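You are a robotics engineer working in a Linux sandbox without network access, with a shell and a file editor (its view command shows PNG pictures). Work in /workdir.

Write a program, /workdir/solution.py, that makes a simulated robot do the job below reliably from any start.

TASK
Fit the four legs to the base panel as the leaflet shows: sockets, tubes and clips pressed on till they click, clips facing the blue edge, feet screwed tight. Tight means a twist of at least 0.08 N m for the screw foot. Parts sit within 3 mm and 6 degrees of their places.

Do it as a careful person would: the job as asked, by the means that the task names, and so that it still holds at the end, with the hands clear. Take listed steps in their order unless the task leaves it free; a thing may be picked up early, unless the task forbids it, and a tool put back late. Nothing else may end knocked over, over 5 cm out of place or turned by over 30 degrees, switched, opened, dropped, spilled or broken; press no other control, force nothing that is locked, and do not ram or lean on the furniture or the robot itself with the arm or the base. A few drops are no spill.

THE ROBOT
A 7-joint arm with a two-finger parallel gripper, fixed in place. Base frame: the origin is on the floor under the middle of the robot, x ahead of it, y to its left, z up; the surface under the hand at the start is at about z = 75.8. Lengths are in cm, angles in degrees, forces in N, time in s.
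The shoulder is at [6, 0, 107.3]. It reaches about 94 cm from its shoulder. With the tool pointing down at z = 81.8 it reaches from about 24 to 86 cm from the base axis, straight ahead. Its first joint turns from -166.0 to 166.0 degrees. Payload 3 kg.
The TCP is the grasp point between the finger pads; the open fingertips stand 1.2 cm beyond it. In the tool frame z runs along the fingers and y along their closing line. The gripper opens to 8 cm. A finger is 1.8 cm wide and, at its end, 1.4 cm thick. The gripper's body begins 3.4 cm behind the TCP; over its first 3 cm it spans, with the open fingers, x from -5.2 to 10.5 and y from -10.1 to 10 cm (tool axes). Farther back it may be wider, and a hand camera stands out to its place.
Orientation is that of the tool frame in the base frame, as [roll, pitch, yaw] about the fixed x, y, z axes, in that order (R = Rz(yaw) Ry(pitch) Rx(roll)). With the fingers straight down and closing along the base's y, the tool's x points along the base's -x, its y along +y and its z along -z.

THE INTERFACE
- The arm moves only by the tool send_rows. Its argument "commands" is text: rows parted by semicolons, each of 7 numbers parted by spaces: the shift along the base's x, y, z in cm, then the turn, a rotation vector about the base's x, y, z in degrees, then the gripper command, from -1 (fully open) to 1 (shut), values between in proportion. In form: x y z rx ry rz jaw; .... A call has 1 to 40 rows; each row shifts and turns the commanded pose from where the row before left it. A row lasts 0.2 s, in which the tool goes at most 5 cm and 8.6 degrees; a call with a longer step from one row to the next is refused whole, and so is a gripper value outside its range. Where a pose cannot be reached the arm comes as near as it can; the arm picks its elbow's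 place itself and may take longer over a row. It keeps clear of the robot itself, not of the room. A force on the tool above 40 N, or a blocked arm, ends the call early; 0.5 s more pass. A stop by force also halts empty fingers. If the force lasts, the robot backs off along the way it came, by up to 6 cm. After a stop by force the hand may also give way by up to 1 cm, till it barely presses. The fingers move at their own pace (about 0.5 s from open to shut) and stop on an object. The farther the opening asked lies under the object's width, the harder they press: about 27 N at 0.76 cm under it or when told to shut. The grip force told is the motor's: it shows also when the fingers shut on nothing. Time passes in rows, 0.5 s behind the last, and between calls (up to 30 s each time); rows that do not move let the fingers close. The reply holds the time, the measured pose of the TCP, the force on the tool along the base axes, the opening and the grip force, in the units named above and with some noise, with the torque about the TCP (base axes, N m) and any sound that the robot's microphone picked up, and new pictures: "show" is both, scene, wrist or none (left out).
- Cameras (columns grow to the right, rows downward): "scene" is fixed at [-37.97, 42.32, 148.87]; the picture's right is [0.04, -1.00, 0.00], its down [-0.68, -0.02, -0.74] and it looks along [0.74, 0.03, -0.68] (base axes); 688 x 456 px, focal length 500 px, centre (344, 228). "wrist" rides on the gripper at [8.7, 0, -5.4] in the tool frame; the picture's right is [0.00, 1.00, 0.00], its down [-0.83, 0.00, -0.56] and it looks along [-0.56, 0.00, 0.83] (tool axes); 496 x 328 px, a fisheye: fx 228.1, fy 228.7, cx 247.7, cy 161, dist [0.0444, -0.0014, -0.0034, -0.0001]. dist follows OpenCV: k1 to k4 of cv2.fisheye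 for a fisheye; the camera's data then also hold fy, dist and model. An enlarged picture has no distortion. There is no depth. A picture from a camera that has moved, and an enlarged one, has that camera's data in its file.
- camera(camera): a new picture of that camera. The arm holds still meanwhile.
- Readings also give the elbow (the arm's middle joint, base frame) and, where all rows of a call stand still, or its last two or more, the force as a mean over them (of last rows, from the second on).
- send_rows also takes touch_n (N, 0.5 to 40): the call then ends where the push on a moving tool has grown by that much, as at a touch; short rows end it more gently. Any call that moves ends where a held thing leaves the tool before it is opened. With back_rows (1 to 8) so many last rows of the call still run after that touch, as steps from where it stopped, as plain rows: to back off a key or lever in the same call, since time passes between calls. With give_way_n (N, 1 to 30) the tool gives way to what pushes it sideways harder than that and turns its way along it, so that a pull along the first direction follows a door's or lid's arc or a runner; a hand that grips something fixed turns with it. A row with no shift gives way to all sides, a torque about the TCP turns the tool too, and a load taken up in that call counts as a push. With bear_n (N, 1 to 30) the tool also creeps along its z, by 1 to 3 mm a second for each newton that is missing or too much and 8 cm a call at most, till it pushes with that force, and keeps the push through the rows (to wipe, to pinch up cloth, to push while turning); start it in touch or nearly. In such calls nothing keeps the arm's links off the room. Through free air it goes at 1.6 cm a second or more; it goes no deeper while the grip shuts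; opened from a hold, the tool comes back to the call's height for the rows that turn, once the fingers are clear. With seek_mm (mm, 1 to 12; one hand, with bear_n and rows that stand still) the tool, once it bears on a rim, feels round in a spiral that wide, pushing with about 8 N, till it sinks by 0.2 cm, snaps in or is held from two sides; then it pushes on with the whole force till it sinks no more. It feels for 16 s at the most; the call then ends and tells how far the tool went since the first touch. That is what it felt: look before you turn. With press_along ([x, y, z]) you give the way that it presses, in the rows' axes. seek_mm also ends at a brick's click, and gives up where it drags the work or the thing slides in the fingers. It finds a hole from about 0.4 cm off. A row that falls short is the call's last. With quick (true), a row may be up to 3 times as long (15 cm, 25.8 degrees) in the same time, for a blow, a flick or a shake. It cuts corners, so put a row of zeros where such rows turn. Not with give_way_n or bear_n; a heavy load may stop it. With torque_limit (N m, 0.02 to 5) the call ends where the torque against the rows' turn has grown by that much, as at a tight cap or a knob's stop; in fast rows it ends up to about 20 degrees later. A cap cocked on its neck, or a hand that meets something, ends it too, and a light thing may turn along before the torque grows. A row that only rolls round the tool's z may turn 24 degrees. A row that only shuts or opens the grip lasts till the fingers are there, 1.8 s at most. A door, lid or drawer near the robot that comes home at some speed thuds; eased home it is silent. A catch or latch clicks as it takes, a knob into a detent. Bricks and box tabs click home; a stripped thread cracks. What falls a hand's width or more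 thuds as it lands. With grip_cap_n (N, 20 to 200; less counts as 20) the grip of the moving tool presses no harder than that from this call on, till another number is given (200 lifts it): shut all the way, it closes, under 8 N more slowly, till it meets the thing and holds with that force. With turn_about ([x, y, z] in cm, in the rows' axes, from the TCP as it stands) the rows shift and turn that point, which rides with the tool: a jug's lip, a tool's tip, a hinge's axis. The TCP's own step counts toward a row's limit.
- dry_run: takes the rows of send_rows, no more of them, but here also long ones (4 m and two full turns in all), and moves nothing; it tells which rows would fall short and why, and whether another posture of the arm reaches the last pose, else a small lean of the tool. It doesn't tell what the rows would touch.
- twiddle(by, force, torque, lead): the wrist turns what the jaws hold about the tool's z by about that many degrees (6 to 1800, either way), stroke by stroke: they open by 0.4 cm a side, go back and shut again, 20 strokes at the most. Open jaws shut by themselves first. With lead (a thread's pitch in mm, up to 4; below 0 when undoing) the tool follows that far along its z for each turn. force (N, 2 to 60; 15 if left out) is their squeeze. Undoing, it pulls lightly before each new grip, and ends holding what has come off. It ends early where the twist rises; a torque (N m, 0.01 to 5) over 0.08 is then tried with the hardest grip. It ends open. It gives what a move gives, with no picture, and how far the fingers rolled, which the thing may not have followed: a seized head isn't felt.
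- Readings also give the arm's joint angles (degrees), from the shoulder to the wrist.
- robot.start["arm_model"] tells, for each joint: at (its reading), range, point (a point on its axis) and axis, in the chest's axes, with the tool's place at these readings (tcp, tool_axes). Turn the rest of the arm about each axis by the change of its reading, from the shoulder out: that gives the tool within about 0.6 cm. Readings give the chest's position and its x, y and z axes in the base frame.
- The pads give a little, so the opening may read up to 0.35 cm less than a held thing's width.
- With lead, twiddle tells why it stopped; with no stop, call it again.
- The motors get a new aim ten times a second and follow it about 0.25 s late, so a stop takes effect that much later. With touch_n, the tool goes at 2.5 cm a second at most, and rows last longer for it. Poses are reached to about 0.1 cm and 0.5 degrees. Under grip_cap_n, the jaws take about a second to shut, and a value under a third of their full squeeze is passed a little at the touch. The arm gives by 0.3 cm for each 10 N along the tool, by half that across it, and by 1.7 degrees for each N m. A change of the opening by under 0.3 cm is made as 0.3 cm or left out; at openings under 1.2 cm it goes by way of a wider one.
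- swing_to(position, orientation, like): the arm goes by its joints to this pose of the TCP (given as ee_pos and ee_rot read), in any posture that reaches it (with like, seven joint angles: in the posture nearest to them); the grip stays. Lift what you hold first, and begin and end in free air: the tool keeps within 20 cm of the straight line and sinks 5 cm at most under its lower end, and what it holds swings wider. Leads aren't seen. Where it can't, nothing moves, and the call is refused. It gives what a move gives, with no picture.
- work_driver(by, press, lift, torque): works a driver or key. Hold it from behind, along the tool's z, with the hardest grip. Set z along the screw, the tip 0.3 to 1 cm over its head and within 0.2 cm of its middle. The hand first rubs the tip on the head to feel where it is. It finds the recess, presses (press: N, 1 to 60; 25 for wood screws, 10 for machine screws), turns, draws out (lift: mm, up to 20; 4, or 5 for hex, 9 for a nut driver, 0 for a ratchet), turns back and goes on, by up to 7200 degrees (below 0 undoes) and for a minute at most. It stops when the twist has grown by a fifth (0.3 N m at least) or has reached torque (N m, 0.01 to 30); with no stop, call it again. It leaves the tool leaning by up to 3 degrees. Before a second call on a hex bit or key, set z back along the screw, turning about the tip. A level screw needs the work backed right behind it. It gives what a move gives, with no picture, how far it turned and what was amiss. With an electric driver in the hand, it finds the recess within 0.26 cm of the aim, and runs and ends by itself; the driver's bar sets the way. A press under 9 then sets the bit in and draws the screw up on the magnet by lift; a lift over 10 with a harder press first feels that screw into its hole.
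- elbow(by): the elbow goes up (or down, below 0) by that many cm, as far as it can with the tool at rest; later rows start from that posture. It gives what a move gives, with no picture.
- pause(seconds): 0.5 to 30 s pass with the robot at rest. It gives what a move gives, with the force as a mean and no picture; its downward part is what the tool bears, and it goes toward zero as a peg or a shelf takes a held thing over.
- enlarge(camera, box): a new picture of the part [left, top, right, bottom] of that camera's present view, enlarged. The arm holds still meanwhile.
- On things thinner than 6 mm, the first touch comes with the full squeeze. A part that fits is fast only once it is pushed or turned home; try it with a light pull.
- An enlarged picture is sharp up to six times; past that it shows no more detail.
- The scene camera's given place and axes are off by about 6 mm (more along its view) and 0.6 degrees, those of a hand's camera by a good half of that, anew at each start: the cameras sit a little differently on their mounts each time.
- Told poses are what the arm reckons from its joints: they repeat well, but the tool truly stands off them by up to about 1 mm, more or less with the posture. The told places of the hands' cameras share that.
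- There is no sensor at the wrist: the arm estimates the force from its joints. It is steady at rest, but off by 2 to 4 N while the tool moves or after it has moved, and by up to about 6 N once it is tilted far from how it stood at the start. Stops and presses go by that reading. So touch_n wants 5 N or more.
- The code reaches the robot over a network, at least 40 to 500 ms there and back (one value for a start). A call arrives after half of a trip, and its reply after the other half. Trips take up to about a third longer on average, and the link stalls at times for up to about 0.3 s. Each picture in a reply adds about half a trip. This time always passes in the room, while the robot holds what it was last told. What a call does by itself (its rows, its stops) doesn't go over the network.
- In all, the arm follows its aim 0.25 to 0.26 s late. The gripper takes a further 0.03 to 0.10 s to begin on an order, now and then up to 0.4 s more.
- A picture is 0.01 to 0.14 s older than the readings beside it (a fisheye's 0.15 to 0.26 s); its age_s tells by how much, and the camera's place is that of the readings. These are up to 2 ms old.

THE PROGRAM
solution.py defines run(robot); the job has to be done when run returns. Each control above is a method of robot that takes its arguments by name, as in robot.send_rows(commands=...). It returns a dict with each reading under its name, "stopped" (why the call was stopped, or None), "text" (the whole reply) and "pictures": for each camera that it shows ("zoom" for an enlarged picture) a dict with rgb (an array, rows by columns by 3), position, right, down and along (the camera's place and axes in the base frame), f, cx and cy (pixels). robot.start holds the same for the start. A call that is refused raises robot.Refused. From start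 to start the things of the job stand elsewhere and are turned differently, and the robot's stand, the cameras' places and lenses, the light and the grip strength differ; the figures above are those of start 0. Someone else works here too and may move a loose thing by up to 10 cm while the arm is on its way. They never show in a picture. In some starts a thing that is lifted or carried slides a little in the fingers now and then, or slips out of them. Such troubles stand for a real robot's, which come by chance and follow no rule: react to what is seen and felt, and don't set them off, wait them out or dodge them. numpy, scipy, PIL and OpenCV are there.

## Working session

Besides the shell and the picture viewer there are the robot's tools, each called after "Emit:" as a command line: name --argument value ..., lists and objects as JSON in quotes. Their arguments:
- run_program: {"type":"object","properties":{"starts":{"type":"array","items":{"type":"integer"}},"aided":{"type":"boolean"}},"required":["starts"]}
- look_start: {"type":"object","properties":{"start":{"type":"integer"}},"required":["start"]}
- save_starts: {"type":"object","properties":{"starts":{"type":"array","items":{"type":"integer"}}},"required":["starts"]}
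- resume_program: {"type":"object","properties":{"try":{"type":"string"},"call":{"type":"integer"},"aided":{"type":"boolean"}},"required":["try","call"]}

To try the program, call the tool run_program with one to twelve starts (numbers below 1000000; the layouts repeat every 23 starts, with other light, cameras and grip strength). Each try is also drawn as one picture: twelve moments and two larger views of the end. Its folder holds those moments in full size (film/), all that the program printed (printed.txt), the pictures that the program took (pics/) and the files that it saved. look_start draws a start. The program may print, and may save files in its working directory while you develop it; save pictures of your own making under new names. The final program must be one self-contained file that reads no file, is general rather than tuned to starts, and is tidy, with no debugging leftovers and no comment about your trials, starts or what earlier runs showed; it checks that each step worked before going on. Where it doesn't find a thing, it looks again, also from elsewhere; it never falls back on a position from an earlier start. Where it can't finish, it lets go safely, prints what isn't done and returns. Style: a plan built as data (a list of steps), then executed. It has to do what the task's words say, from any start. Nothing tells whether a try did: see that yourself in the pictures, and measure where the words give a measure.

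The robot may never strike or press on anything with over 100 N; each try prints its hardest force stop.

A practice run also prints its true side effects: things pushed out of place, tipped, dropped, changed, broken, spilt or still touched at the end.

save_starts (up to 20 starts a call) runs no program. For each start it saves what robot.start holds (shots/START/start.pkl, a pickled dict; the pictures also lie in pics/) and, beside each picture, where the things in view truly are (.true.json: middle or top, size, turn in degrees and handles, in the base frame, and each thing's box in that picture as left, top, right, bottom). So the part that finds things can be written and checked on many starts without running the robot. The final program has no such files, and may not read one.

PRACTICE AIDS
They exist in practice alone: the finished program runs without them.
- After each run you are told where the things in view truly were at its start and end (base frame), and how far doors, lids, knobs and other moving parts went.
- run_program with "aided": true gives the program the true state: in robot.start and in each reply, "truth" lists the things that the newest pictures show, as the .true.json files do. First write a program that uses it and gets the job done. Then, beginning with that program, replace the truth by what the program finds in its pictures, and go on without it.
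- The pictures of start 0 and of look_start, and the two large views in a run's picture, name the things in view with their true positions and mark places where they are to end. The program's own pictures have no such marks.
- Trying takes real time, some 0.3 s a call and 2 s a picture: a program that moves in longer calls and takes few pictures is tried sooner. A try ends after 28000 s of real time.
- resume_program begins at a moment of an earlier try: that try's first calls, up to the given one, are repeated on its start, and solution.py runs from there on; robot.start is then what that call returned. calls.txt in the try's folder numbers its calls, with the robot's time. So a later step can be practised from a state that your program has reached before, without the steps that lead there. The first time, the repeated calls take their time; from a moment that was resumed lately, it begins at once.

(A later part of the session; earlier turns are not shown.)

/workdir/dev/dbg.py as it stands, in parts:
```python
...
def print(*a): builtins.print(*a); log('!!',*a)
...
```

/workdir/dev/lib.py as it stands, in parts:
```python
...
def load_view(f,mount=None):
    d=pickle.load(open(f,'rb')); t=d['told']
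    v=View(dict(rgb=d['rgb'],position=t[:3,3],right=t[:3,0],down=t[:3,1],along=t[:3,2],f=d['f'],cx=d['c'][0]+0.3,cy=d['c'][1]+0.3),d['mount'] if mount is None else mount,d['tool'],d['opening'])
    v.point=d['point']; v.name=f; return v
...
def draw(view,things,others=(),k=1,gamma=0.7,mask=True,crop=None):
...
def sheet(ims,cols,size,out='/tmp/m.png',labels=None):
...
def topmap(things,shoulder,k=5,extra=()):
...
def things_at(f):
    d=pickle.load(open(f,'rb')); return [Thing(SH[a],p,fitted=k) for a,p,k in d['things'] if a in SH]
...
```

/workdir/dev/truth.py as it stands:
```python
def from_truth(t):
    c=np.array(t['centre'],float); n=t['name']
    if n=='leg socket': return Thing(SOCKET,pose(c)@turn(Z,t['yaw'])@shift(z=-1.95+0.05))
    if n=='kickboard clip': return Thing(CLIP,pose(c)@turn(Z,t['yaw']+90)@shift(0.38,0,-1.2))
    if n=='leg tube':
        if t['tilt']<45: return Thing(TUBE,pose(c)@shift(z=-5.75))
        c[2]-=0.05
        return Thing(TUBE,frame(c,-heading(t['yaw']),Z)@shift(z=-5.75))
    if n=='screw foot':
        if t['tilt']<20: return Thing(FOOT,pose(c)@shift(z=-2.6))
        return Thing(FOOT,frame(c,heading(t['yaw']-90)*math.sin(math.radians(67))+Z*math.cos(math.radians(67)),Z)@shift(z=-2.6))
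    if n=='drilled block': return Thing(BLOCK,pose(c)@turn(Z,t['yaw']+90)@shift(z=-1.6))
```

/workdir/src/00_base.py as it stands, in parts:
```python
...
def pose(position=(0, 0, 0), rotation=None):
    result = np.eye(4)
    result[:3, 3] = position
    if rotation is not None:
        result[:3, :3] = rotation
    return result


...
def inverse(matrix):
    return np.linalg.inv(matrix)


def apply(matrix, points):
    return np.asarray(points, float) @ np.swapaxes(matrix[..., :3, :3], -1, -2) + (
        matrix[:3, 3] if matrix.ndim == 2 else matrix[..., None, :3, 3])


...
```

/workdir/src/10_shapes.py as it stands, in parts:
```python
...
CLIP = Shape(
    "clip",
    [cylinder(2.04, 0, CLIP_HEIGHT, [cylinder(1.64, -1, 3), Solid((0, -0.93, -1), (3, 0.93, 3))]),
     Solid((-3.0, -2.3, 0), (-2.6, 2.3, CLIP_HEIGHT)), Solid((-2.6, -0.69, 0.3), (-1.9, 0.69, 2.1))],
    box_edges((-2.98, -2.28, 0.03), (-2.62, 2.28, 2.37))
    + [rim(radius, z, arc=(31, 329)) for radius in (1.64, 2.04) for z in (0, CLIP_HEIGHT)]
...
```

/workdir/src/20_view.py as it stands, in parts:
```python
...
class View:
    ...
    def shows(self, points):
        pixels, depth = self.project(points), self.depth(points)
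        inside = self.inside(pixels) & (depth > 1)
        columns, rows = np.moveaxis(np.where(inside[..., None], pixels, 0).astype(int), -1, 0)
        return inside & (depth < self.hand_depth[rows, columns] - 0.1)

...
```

```bash
cd /workdir; cat dev/lib.py; cat dev/dbg.py; cat dev/mk; cat dev/ed.py
```

```text
import glob, pickle, json, sys, time, os
exec(''.join(open(f).read()+'\n\n' for f in sorted(glob.glob('/workdir/src/*.py'))))
np.set_printoptions(precision=2, suppress=True, linewidth=200)
exec(open('/workdir/dev/truth.py').read())
def start_of(n): return pickle.load(open(f'/workdir/shots/{n}/start.pkl','rb'))
def truth_of(n):
    out=[]
    for c in ('scene','wrist'):
        d=json.load(open(f'/workdir/shots/{n}/pics/000_{c}.true.json'))
        for t in (d if isinstance(d,list) else d.get('things',d)):
            if not any(o['name']==t['name'] and np.linalg.norm(np.subtract(o['centre'],t['centre']))<0.5 for o in out): out.append(t)
    return out
def load_view(f,mount=None):
    d=pickle.load(open(f,'rb')); t=d['told']
    v=View(dict(rgb=d['rgb'],position=t[:3,3],right=t[:3,0],down=t[:3,1],along=t[:3,2],f=d['f'],cx=d['c'][0]+0.3,cy=d['c'][1]+0.3),d['mount'] if mount is None else mount,d['tool'],d['opening'])
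    v.point=d['point']; v.name=f; return v
def survey_of(n,run='011'):
    d=f'/workdir/runs/{run}_start{n}'; cal=pickle.load(open(d+'/cal.pkl','rb'))
    return cal,[load_view(f,cal['mount']) for f in sorted(glob.glob(d+'/v*.pkl'))]
def draw(view,things,others=(),k=1,gamma=0.7,mask=True,crop=None):
    im=(255*(view.rgb/255.)**gamma).astype(np.uint8); im=cv2.resize(im,None,fx=k,fy=k,interpolation=cv2.INTER_CUBIC)
    if mask:
        cs,_=cv2.findContours(np.isinf(view.hand_depth).astype(np.uint8),cv2.RETR_LIST,cv2.CHAIN_APPROX_NONE); cv2.drawContours(im,[(c*k).astype(int) for c in cs],-1,(0,120,255),1)
    for t in things:
        tr=Trace(t,view,[o for o in others if o is not t],0.15)
        if len(tr.points):
            for p,s,c in zip((view.project(tr.points)+.5)*k-.5,tr.support(),tr.contour):
                cv2.circle(im,tuple(int(x) for x in np.round(p*8)),10,((0,255,0) if c else (0,255,255)) if s>0.4 else ((255,0,0) if c else (255,0,255)),-1,cv2.LINE_AA,3)
    if crop is not None:
        c=view.project(crop[0])*k; h=int(crop[1]*view.focal/view.depth(crop[0])*k); im=cv2.getRectSubPix(im,(2*h,2*h),(float(c[0]),float(c[1])))
    return im
def sheet(ims,cols,size,out='/tmp/m.png',labels=None):
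    o=[]
    for i,a in enumerate(ims):
        s=size/max(a.shape[:2]); a=cv2.resize(a,None,fx=s,fy=s,interpolation=cv2.INTER_AREA if s<1 else cv2.INTER_LINEAR)
        b=np.zeros((size,size,3),np.uint8); a=a[:size,:size]; b[:a.shape[0],:a.shape[1]]=a
        if labels: cv2.putText(b,str(labels[i]),(4,14),0,0.45,(255,255,0),1,cv2.LINE_AA)
        o.append(b)
    while len(o)%cols: o.append(o[0]*0)
    cv2.imwrite(out,np.vstack([np.hstack(o[i:i+cols]) for i in range(0,len(o),cols)])[...,::-1])
SH={s.name:s for s in (SOCKET,TUBE,CLIP,FOOT,BLOCK,PANEL,WALLS,LEAFLET)}
def layout_of(n): return [Thing(SH[a],p,fitted=a in('panel','walls')) for a,p in pickle.load(open(f'/workdir/dev/layout{n}.pkl','rb'))]
def topmap(things,shoulder,k=5,extra=()):
    P=things[0].pose; im=np.full((95*k,134*k,3),200,np.uint8)
    px=lambda p:(lambda q:np.stack([(67-q[...,1])*k,(60-q[...,0])*k],-1))(apply(inverse(P),p))
    col=dict(socket=(90,90,90),tube=(0,0,0),clip=(255,255,255),foot=(0,0,120),block=(200,140,60),panel=(220,160,80),leaflet=(150,200,150))
    cv2.rectangle(im,(2*k,6*k),(132*k,81*k),(0,0,0),1)
    for t in things:
        if t.shape is WALLS: continue
        for p in px(apply(t.pose,t.shape.skin)): cv2.circle(im,tuple(int(x) for x in p),1,col[t.shape.name],-1)
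    for r in (80,85,90): cv2.circle(im,tuple(int(x) for x in px(shoulder)),r*k,(255,0,0),1)
    for pts,c in extra:
        for p in px(pts): cv2.circle(im,tuple(int(x) for x in p),1,c,-1)
    return im
SH['holes']=HOLES
def things_at(f):
    d=pickle.load(open(f,'rb')); return [Thing(SH[a],p,fitted=k) for a,p,k in d['things'] if a in SH]
def P6(p,r): return pose(p,Rotation.from_euler('xyz',r,degrees=True).as_matrix())
def held_at(f):
    d=pickle.load(open(f,'rb')); return Thing(SH[d['load'][0]],d['tool']@d['load'][1])
def dd(a,b):
    m=inverse(a)@b; return np.append(m[:3,3],np.degrees(Rotation.from_matrix(m[:3,:3]).as_rotvec()))
# ---- development aids
import pickle, time, builtins, traceback
np.set_printoptions(precision=2, suppress=True, linewidth=200)
_log=open('log.txt','w'); _t0=time.time(); _S=dict(n=0,truth=None)
def log(*a): builtins.print(*[('%.2f'%x if isinstance(x,float) else x) for x in a],file=_log,flush=True)
def print(*a): builtins.print(*a); log('!!',*a)
_call=Arm.call
def _c(self,name,**a):
    _S['n']+=1
    try: return _call(self,name,**a)
    finally:
        r=self.reply
        extra=[t.split('; the commanded')[0] for t in r['text'].split('\n') if not t.startswith(('clock','ee_','force:','ft_','gripper_w','grip_f','joint a','elbow','chest','joints allow','mean f','stops so','truth'))]
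        log('   ',_S['n'],name[:5],r['clock'],r['ee_pos'],r['ee_rot'],'F',self.force.round(1).tolist(),'w',r['gripper_width'],'q',self.joints.round().astype(int).tolist() if name=='swing_to' else '',('dq %.1f'%np.abs(self.joints-a['like']).max()) if 'like' in a else '',{k:v for k,v in a.items() if k not in('commands','like','position','orientation')} or '','|'.join(extra)[:400])
Arm.call=_c
_pic=Arm.picture
def _p(self,point,radius):
    rob=self.robot
    class Spy:
        start=rob.start
        def enlarge(s,**k):
            r=rob.enlarge(**k); _S['truth']=r.get('truth'); return r
    self.robot=Spy()
    try: v=_pic(self,point,radius)
    finally: self.robot=rob
    _S['n']+=1; v.n=_S['n']; job=_S.get('job')
    pickle.dump(dict(rgb=v.rgb,told=v.told,f=v.focal,c=v.centre,tool=v.tool,opening=v.opening,mount=self.mount,point=point,truth=_S['truth'],load=self.load and (self.load.shape.name,self.load.pose),things=job and job.bench and [(t.shape.name,t.pose,t.fitted) for t in job.bench.things]),open('v%04d.pkl'%v.n,'wb'))
    log('   ',v.n,'picture',np.round(point,1),radius)
    return v
Arm.picture=_p
def _tr(t):
    l=[x for x in _S['truth'] or [] if t.shape.name in x['name']]
    if not l: return ''
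    x=min(l,key=lambda x:np.linalg.norm(x['centre']-t.middle)); return 'TRUE-est %s yaw %s tilt %s'%(np.array(x['centre'])-t.middle,x['yaw'],x['tilt'])
def _d(a,b):
    m=inverse(a)@b; return '%s %s'%(m[:3,3],np.degrees(Rotation.from_matrix(m[:3,:3]).as_rotvec()).round(1))
def _wrap(name,before=None,after=None):
    f=getattr(Job,name)
    def g(self,*a,**k):
        _S['job']=self; keep=before(self,*a) if before else None
        r=f(self,*a,**k)
        if after: after(self,r,keep,*a)
        return r
    setattr(Job,name,g)
def _stock(s): log('stock',[s.bench.missing(x) for x in COUNTS],' '.join('%s%.2f'%(t.shape.name[0],t.score) for t in s.bench.things if not t.fitted),'T',time.time()-_t0)
_wrap('fit_part',lambda s,shape,leg:log('==',shape.name,leg,'T',time.time()-_t0))
_wrap('screw_tight',lambda s,leg:log('== screw',leg))
_wrap('survey',after=lambda s,r,k:(log('mount',s.arm.mount[:3,3]),_stock(s)))
_wrap('look_around',after=lambda s,r,k,p:_stock(s))
_wrap('straighten',lambda s,p,seen:_S['n'],lambda s,r,k,p,seen:k!=_S['n'] and log('STRAIGHTENED'))
_wrap('recover',lambda s:log('recover'))
_wrap('take',lambda s,p:log('take',p.part.shape.name,p.part.middle,p.grip.kind,'cost',float(p.cost),'open',float(p.opening),'path',len(p.path)),lambda s,r,k,p:log('took w',s.arm.opening))
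_wrap('set_down',lambda s,st,*a:log('set_down',st[0].middle,len(st)))
_wrap('see_again',lambda s,p,v:p.middle,lambda s,r,k,p,v:log('see_again',v.n,p.middle-k,'score',float(match(p,[v],s.bench.besides(p))),_tr(p)))
_wrap('see_load',lambda s,v:s.arm.load.pose,lambda s,r,k,v:log('see_load',v.n,'score',float(r.score),'tcp moved',_d(np.eye(4),s.arm.load.pose@inverse(k)),_tr(r)))
_wrap('aim',after=lambda s,r,k,g,h:log('aim offset',((r@s.arm.load.pose)[:3,3]-g.pose[:3,3])[:2]))
_wrap('confirm',after=lambda s,r,k,p:log('confirm',_S['n'],*(('score',float(r.score),'off',r.middle-p.middle,_d(aligned(p.pose,r),r.pose).split('] ')[1]) if r else ('FAILED',)),_tr(p).replace('est','goal')))
_route=Router.route
def _r(self,a,b,m,n):
    r=_route(self,a,b,m,n)
    if n: log('route',m,None if r is None else len(r))
    return r
Router.route=_r
_bc=bore_contrast
def bore_contrast(t,z,v,o):
    r=_bc(t,z,v,o); log('bore',v.n,z,r); return r
_run=run
def run(robot):
    try: _run(robot)
    except Exception: log(traceback.format_exc()); raise
    finally:
        import resource; log('END T',time.time()-_t0,'calls',_S['n'],'cpu',time.process_time(),'MB',resource.getrusage(0).ru_maxrss//1024)
#!/bin/bash
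cd /workdir; for f in src/*.py; do cat $f; echo; echo; done | python -c "
import sys,re
s=re.sub(r'\n{4,}','\n\n\n',sys.stdin.read()).rstrip()+'\n'
open('solution.py','w').write(s)"
if [ "$1" != clean ]; then cat dev/dbg.py "$@" >> solution.py; fi; python -c "import ast;ast.parse(open('/workdir/solution.py').read())"
def sub(f,a,b):
    f='/workdir/src/'+f; s=open(f).read(); assert s.count(a)==1,(f,a,s.count(a)); open(f,'w').write(s.replace(a,b))
def cut(f,a,b,new):
    f='/workdir/src/'+f; s=open(f).read(); i=s.index(a); j=s.index(b,i) if b else len(s); open(f,'w').write(s[:i]+new+s[j:])
```

```bash
cd /workdir; cat dev/t_job.py; cat dev/t_held2.py; cat dev/v_held.py
```

```text
# whole job on a kinematic stand-in; usage: t_job.py mode case.. (case = layout + 100*seed); modes: plain, moved, random
exec(open('/workdir/dev/lib.py').read())
import builtins, traceback
V=os.environ.get('V')
class Fake:
    class Refused(Exception): pass
    def __init__(s,n):
        s.start=start_of(n); s.chain=Chain(s.start); s.q=np.array(s.start['joint angles'],float); s.cmd=s.chain.tool_at(s.q)[0]; s.w=8.; s.hold=0; s.job=None; s.worst=(9,''); s.calls=0; s.short=0
    def reply(s,text=''):
        T=s.chain.tool_at(s.q)[0]; s.calls+=1
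        return {'ee_pos':T[:3,3],'ee_rot':roll_pitch_yaw(T),'joint angles':s.q,'gripper_width':s.w,'force':[0,0,0],'text':text,'stopped':None}
    def watch(s,q,tag):
        if s.job.bench and not s.job.shoving:
            g=Body(s.chain,s.w).gap(s.job.bench.things,q,1.0)
            if g<s.worst[0]: s.worst=(round(float(g),2),tag+' '+s.job.now)
    def send_rows(s,commands,**k):
        for r in commands.split(';'):
            v=np.array(r.split(),float)
            if np.linalg.norm(v[:3])>5 or np.linalg.norm(v[3:6])>8.6: raise s.Refused('long row')
            s.w=max(4*(1-v[6]),s.hold if s.w>=s.hold-1e-6 else 0)
            if v[:6].any():
                s.cmd=moved(s.cmd,v[:3]); s.cmd[:3,:3]=Rotation.from_rotvec(np.radians(v[3:6])).as_matrix()@s.cmd[:3,:3]
                q,met=s.chain.solve(s.cmd[None],s.q,14,relax=False); s.q=q[0]
                if not met[0]: s.short+=1; s.cmd=s.chain.tool_at(s.q)[0]
                s.watch(s.q,'rows')
        return s.reply()
    def swing_to(s,position,orientation,like):
        for q in np.linspace(s.q,like,6)[1:]: s.watch(q,'swing')
        s.q=np.array(like); s.cmd=s.chain.tool_at(s.q)[0]; return s.reply()
    def twiddle(s,**k):
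        s.send_rows('0 0 -0.9 0 0 0 -0.7'); return s.reply('rose to the torque')
class FV:
    def __init__(s,arm): s.eye=(arm.pose@CAMERA)[:3,3]
    def shows(s,p): return False
Arm.picture=lambda s,p,r:FV(s)
def _press(s,lowest,unl,h): s.glide(moved(s.pose,(lowest+0.7-s.pose[2,3])*Z)); return True
Arm.press=_press
Job.see_again=lambda s,p,v:None
def _sl(s,v):
    arm=s.arm
    if MODE!='plain' and rng.random()<0.06: arm.load.pose=shift(rng.normal()*.3,0,abs(rng.normal())*.5)@turn(Y,rng.normal()*8)@arm.load.pose; s.notes.append('slid')
    return replace(arm.load,pose=arm.pose@arm.load.pose)
Job.see_load=_sl
Job.confirm=lambda s,p:p
Bench.take_stock=lambda s,v:None
def bore_contrast(t,z,v,o):
    if t.ends_known: return 0.6
    if not hasattr(t,'mouth'): t.mouth=TUBE_LENGTH if rng.random()<(.5 if abs(t.pose[2,2])<.5 or MODE!='plain' else 1) else 0.0
    return 0.6 if z==t.mouth else 0.0
_take=Job.take
def take(s,p):
    s.arm.robot.hold=p.grip.width-0.04; s.shoving=len(p.path)>2; s.takes+=1
    if V: builtins.print('  take',p.part.shape.name,p.part.middle,p.grip.kind,round(p.cost,1))
    _take(s,p); s.shoving=False
Job.take=take
_route=Router.route
def route(s,a,b,m,n):
    t=time.time(); r=_route(s,a,b,m,n); RT.append((m,r is not None,time.time()-t))
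    if r is None and m==ROUTE_TIERS[-1][0]: pickle.dump((a,b,[(t.shape.name,t.pose) for t in s.things],s.body.load and (s.body.load.shape.name,s.body.load.pose),job.arm.opening),open('/tmp/noroute_%s_%d.pkl'%(MODE,case),'wb'))
    return r
Router.route=route
def scatter(things,part,radius,shoulder):
    others=[t for t in things if t is not part and t.shape is not WALLS]
    for _ in range(3000):
        ways=rests(part.shape); w=ways[rng.choice({SOCKET:[0],TUBE:[1,1,1,0],CLIP:[0],FOOT:[0,0,2]}[part.shape])][0][0]
        if radius<20 and part.base<74.3: new=moved(pose(part.middle)@turn(Z,rng.uniform(-30,30))@pose(-part.middle)@part.pose,heading(rng.uniform(0,360))*rng.uniform(3,radius))
        else: new=moved(turn(Z,rng.uniform(0,360))@w,np.append((part.middle+heading(rng.uniform(0,360))*rng.uniform(3,radius))[:2],TABLE_Z))
        t=replace(part,pose=new); u,v,_=apply(inverse(things[0].pose),t.middle); r=np.hypot(*(t.middle-shoulder)[:2])
        if -17<u<40 and abs(v)<60 and 33<r<(89 if radius<20 else 85) and gap_to(others,apply(new,t.shape.skin))>1.0: part.pose=new; return
MODE=sys.argv[1]
for case in map(int,sys.argv[2:]):
    n=case%100; rng=np.random.default_rng(case); RT=[]; t0=time.time()
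    rob=Fake(n); job=rob.job=Job(rob); job.shoving=False; job.now=''; job.notes=[]; job.takes=0; job.arm.note(rob.reply())
    things=layout_of(n); b=Bench(things[0].pose); b.things+=things[2:]; job.arm.table=Thing(OVER_TABLE,things[0].pose)
    job.bench=b; job.sweep(WIDE_SURVEY[-1:],36,b.things); rob.worst=(9,"")
    loose=job.loose(*SEATS)
    for i in rng.permutation(len(loose))[:dict(plain=0,moved=4,random=14)[MODE]]: scatter(b.things,loose[i],10 if MODE=='moved' else 80,job.arm.chain.shoulder)
    print=lambda *a:(job.notes.append(' '.join(map(str,a)).replace('press on the ','')),V and builtins.print(*a))
    ok=True
    try:
        for step in build_plan()[2:]:
            job.now=step.name
            if V: builtins.print(step.name,round(time.time()-t0))
            if not carry_out(job,step):
                ok=False; pickle.dump([(t.shape.name,t.pose,t.fitted) for t in b.things],open('/tmp/fail_%s_%d.pkl'%(MODE,case),'wb')); job.stand_down(); break
    except Exception: ok=False; job.notes.append(traceback.format_exc())
    builtins.print(MODE,case,'ok' if ok else 'FAIL','%ds'%(time.time()-t0),'takes',job.takes,'calls',rob.calls,'short',rob.short,'tiers',[sum(r[0]==m and r[1] for r in RT) for m,_,_ in ROUTE_TIERS],'noroute',sum(r[0]==ROUTE_TIERS[-1][0] and not r[1] for r in RT),'rt %ds'%sum(r[2] for r in RT),'gap',rob.worst if rob.worst[0]<0.05 else '',job.notes or '',flush=True)
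exec(open('/workdir/dev/lib.py').read())
def err(t,d):
    l=[x for x in d['truth'] or [] if t.shape.name in x['name']]
    if not l: return '?'
    x=min(l,key=lambda x:np.linalg.norm(x['centre']-t.middle)); a=angle_between(t.pose[:3,2],Z); 
    return '%.1f/%.0f'%(np.linalg.norm(x['centre']-t.middle),min(abs(a-x['tilt']),abs(180-a-x['tilt'])))
for f in sorted(glob.glob('/workdir/runs/0[12][14]_start*/v*.pkl')):
    if '011_' in f: continue
    d=pickle.load(open(f,'rb'))
    if d['load'] and d['load'][0] in sys.argv[1:]:
        v=load_view(f); h=held_at(f); T=v.tool
        def fitted(slide,fr): return fit(replace(h,pose=T@slide@inverse(T)@h.pose),[v],(),fr,T,(0.4,0.25,0.15,0.08,0.04))
        b=fitted(np.eye(4),FIRMLY_HELD)
        sl=[fitted(shift(x,0,z)@turn(Y,a),LOOSELY_HELD) for x,z,a in [(0,0,0)]+[s for k in (1,-1,2,-2) for s in k*np.diag([.6,.6,10])]]
        far=[s for s in sl if np.abs(dd(T,s.pose@inverse(b.pose)@T)/[.3,.3,.3,4,4,4]).max()>1] or [b]
        s=max(far,key=lambda t:t.score); e=err(b,d)
        print(f[-21:-4],h.shape.name[0],'tilt %3.0f nom %.2f'%(angle_between(h.pose[:3,2],-T[:3,2]),b.score),e,'| far %.2f'%s.score,err(s,d),dd(T,s.pose@inverse(h.pose)@T).round(1)[[0,2,4]],'<<<' if s.score>b.score and s is not b else '','BAD' if e=='?' or float(e.split('/')[0])>0.35 or float(e.split('/')[1])>2 else '',flush=True)
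exec(open('/workdir/dev/lib.py').read())
ims=[];lab=[]
for a in sys.argv[1:]:
    f='/workdir/runs/'+a+'.pkl'; v=load_view(f); h=held_at(f); T=v.tool
    b=fit(h,[v],(),FIRMLY_HELD,T,(0.4,0.25,0.15,0.08,0.04)); ims.append(draw(v,[b],k=2,crop=(b.middle+(3*Z if b.shape is TUBE else 0),4.5))); lab.append('%s %.2f'%(a,b.score))
sheet(ims,4,470,labels=lab)
```

View /workdir/start0/pics/000_scene.png

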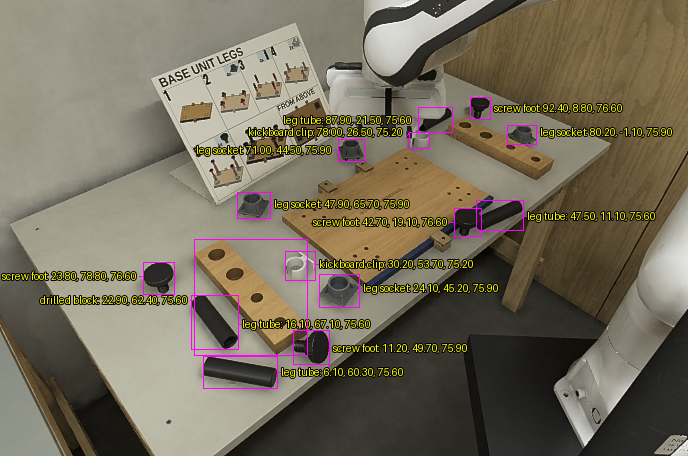

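```bash
cd /workdir; for d in runs/014* runs/021*; do echo "$d: $(grep -c '^!!' $d/log.txt)"; grep -B1 '^!!.*slipped' $d/log.txt | grep -v '^--' | cut -c1-200; done
```

```text
runs/014_start23: 3
runs/014_start27: 7
    112 send_ 232.80 [58.91, 16.17, 80.71] [-179.5, 0.3, 139.2] F [0.2, -2.1, -2.7] w 0.00 q    stopped in row 6: the held thing left the tool
!! press on the front left socket: the part slipped out of the fingers
runs/014_start28: 6
runs/014_start30: 1
runs/014_start34: 1
runs/014_start36: 4
runs/021_start25: 1
runs/021_start26: 1
runs/021_start29: 2
    375 send_ 606.30 [67.85, 21.41, 79.35] [-179.8, -0.3, -4.7] F [0.8, 0.1, 0.0] w 0.00 q    stopped in row 6: the held thing left the tool
!! press on the front right clip: the part slipped out of the fingers
runs/021_start31: 1
runs/021_start32: 7
    327 swing 574.00 [69.86, 37.32, 81.99] [174.6, -20.1, -83.2] F [0.1, -0.3, -0.8] w 0.00 q [35, 65, -1, 51, -15, 79, -57] dq 0.4  heard: thud|stopped: the held thing left the tool
!! press on the front right tube: the part slipped out of the fingers
    414 swing 719.50 [68.01, 1.84, 90.11] [179.5, 0.1, 129.8] F [0.8, 2.6, 0.7] w 0.00 q [2, 24, 0, 112, 1, 43, 52] dq 40.8  heard: thud|stopped: the held thing left the tool
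!! press on the front right clip: the part slipped out of the fingers
runs/021_start33: 8
    67 send_ 118.40 [26.46, 62.88, 80.8] [179.8, 0.0, -29.7] F [0.6, -0.1, -0.8] w 0.00 q    stopped in row 6: the held thing left the tool
!! press on the rear left socket: the part slipped out of the fingers
    83 send_ 144.00 [20.29, 52.3, 80.71] [179.9, -0.3, -104.6] F [0.1, -0.9, -1.6] w 0.00 q    stopped in row 6: the held thing left the tool
!! press on the rear left socket: the part slipped out of the fingers
    204 swing 330.70 [47.18, 18.9, 80.23] [179.9, -0.2, 134.7] F [-0.7, 0.3, -0.5] w 0.00 q [25, 17, 0, 146, 1, 17, 69] dq 1.1  stopped: the held thing left the tool
!! press on the front right socket: the part slipped out of the fingers
    338 send_ 534.10 [30.22, 76.09, 78.92] [180.0, 11.4, 175.7] F [-1.1, -0.3, -0.5] w 0.00 q    stopped in row 6: the held thing left the tool
!! press on the front left tube: the part slipped out of the fingers
    576 send_ 912.10 [87.83, 18.05, 79.24] [-179.8, -20.1, 16.5] F [0.4, -1.1, -1.9] w 0.00 q    stopped in row 6: the held thing left the tool
!! press on the front right clip: the part slipped out of the fingers
runs/021_start42: 1
```

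```bash
cd /workdir; cat > /tmp/a.py <<'E'
exec(open('/workdir/dev/lib.py').read())
fs=sorted(glob.glob('/workdir/runs/021_start32/v04[2-4]*.pkl'))
print([f[-8:-4] for f in fs])
th=things_at(fs[3]); c=[t for t in th if t.shape is CLIP and not t.fitted]
for t in c: print(t.middle, t.pose[:3,:3], apply(inverse(th[0].pose),t.middle))
ims=[draw(load_view(f),c[:1],k=2,crop=(c[0].middle,7)) for f in fs[:3] if load_view(f).shows(c[0].middle)]
ims.append(topmap(th,np.array([6,0,107.3])))
sheet(ims,4,470)
E
python /tmp/a.py
```

```text
['0421', '0425', '0428', '0432', '0435', '0439', '0442', '0447']
[73.01 -6.97 76.1 ] [[ 0.98  0.08 -0.18]
 [-0.18 -0.02 -0.98]
 [-0.09  1.   -0.  ]] [ 22.96 -16.96   0.37]
```

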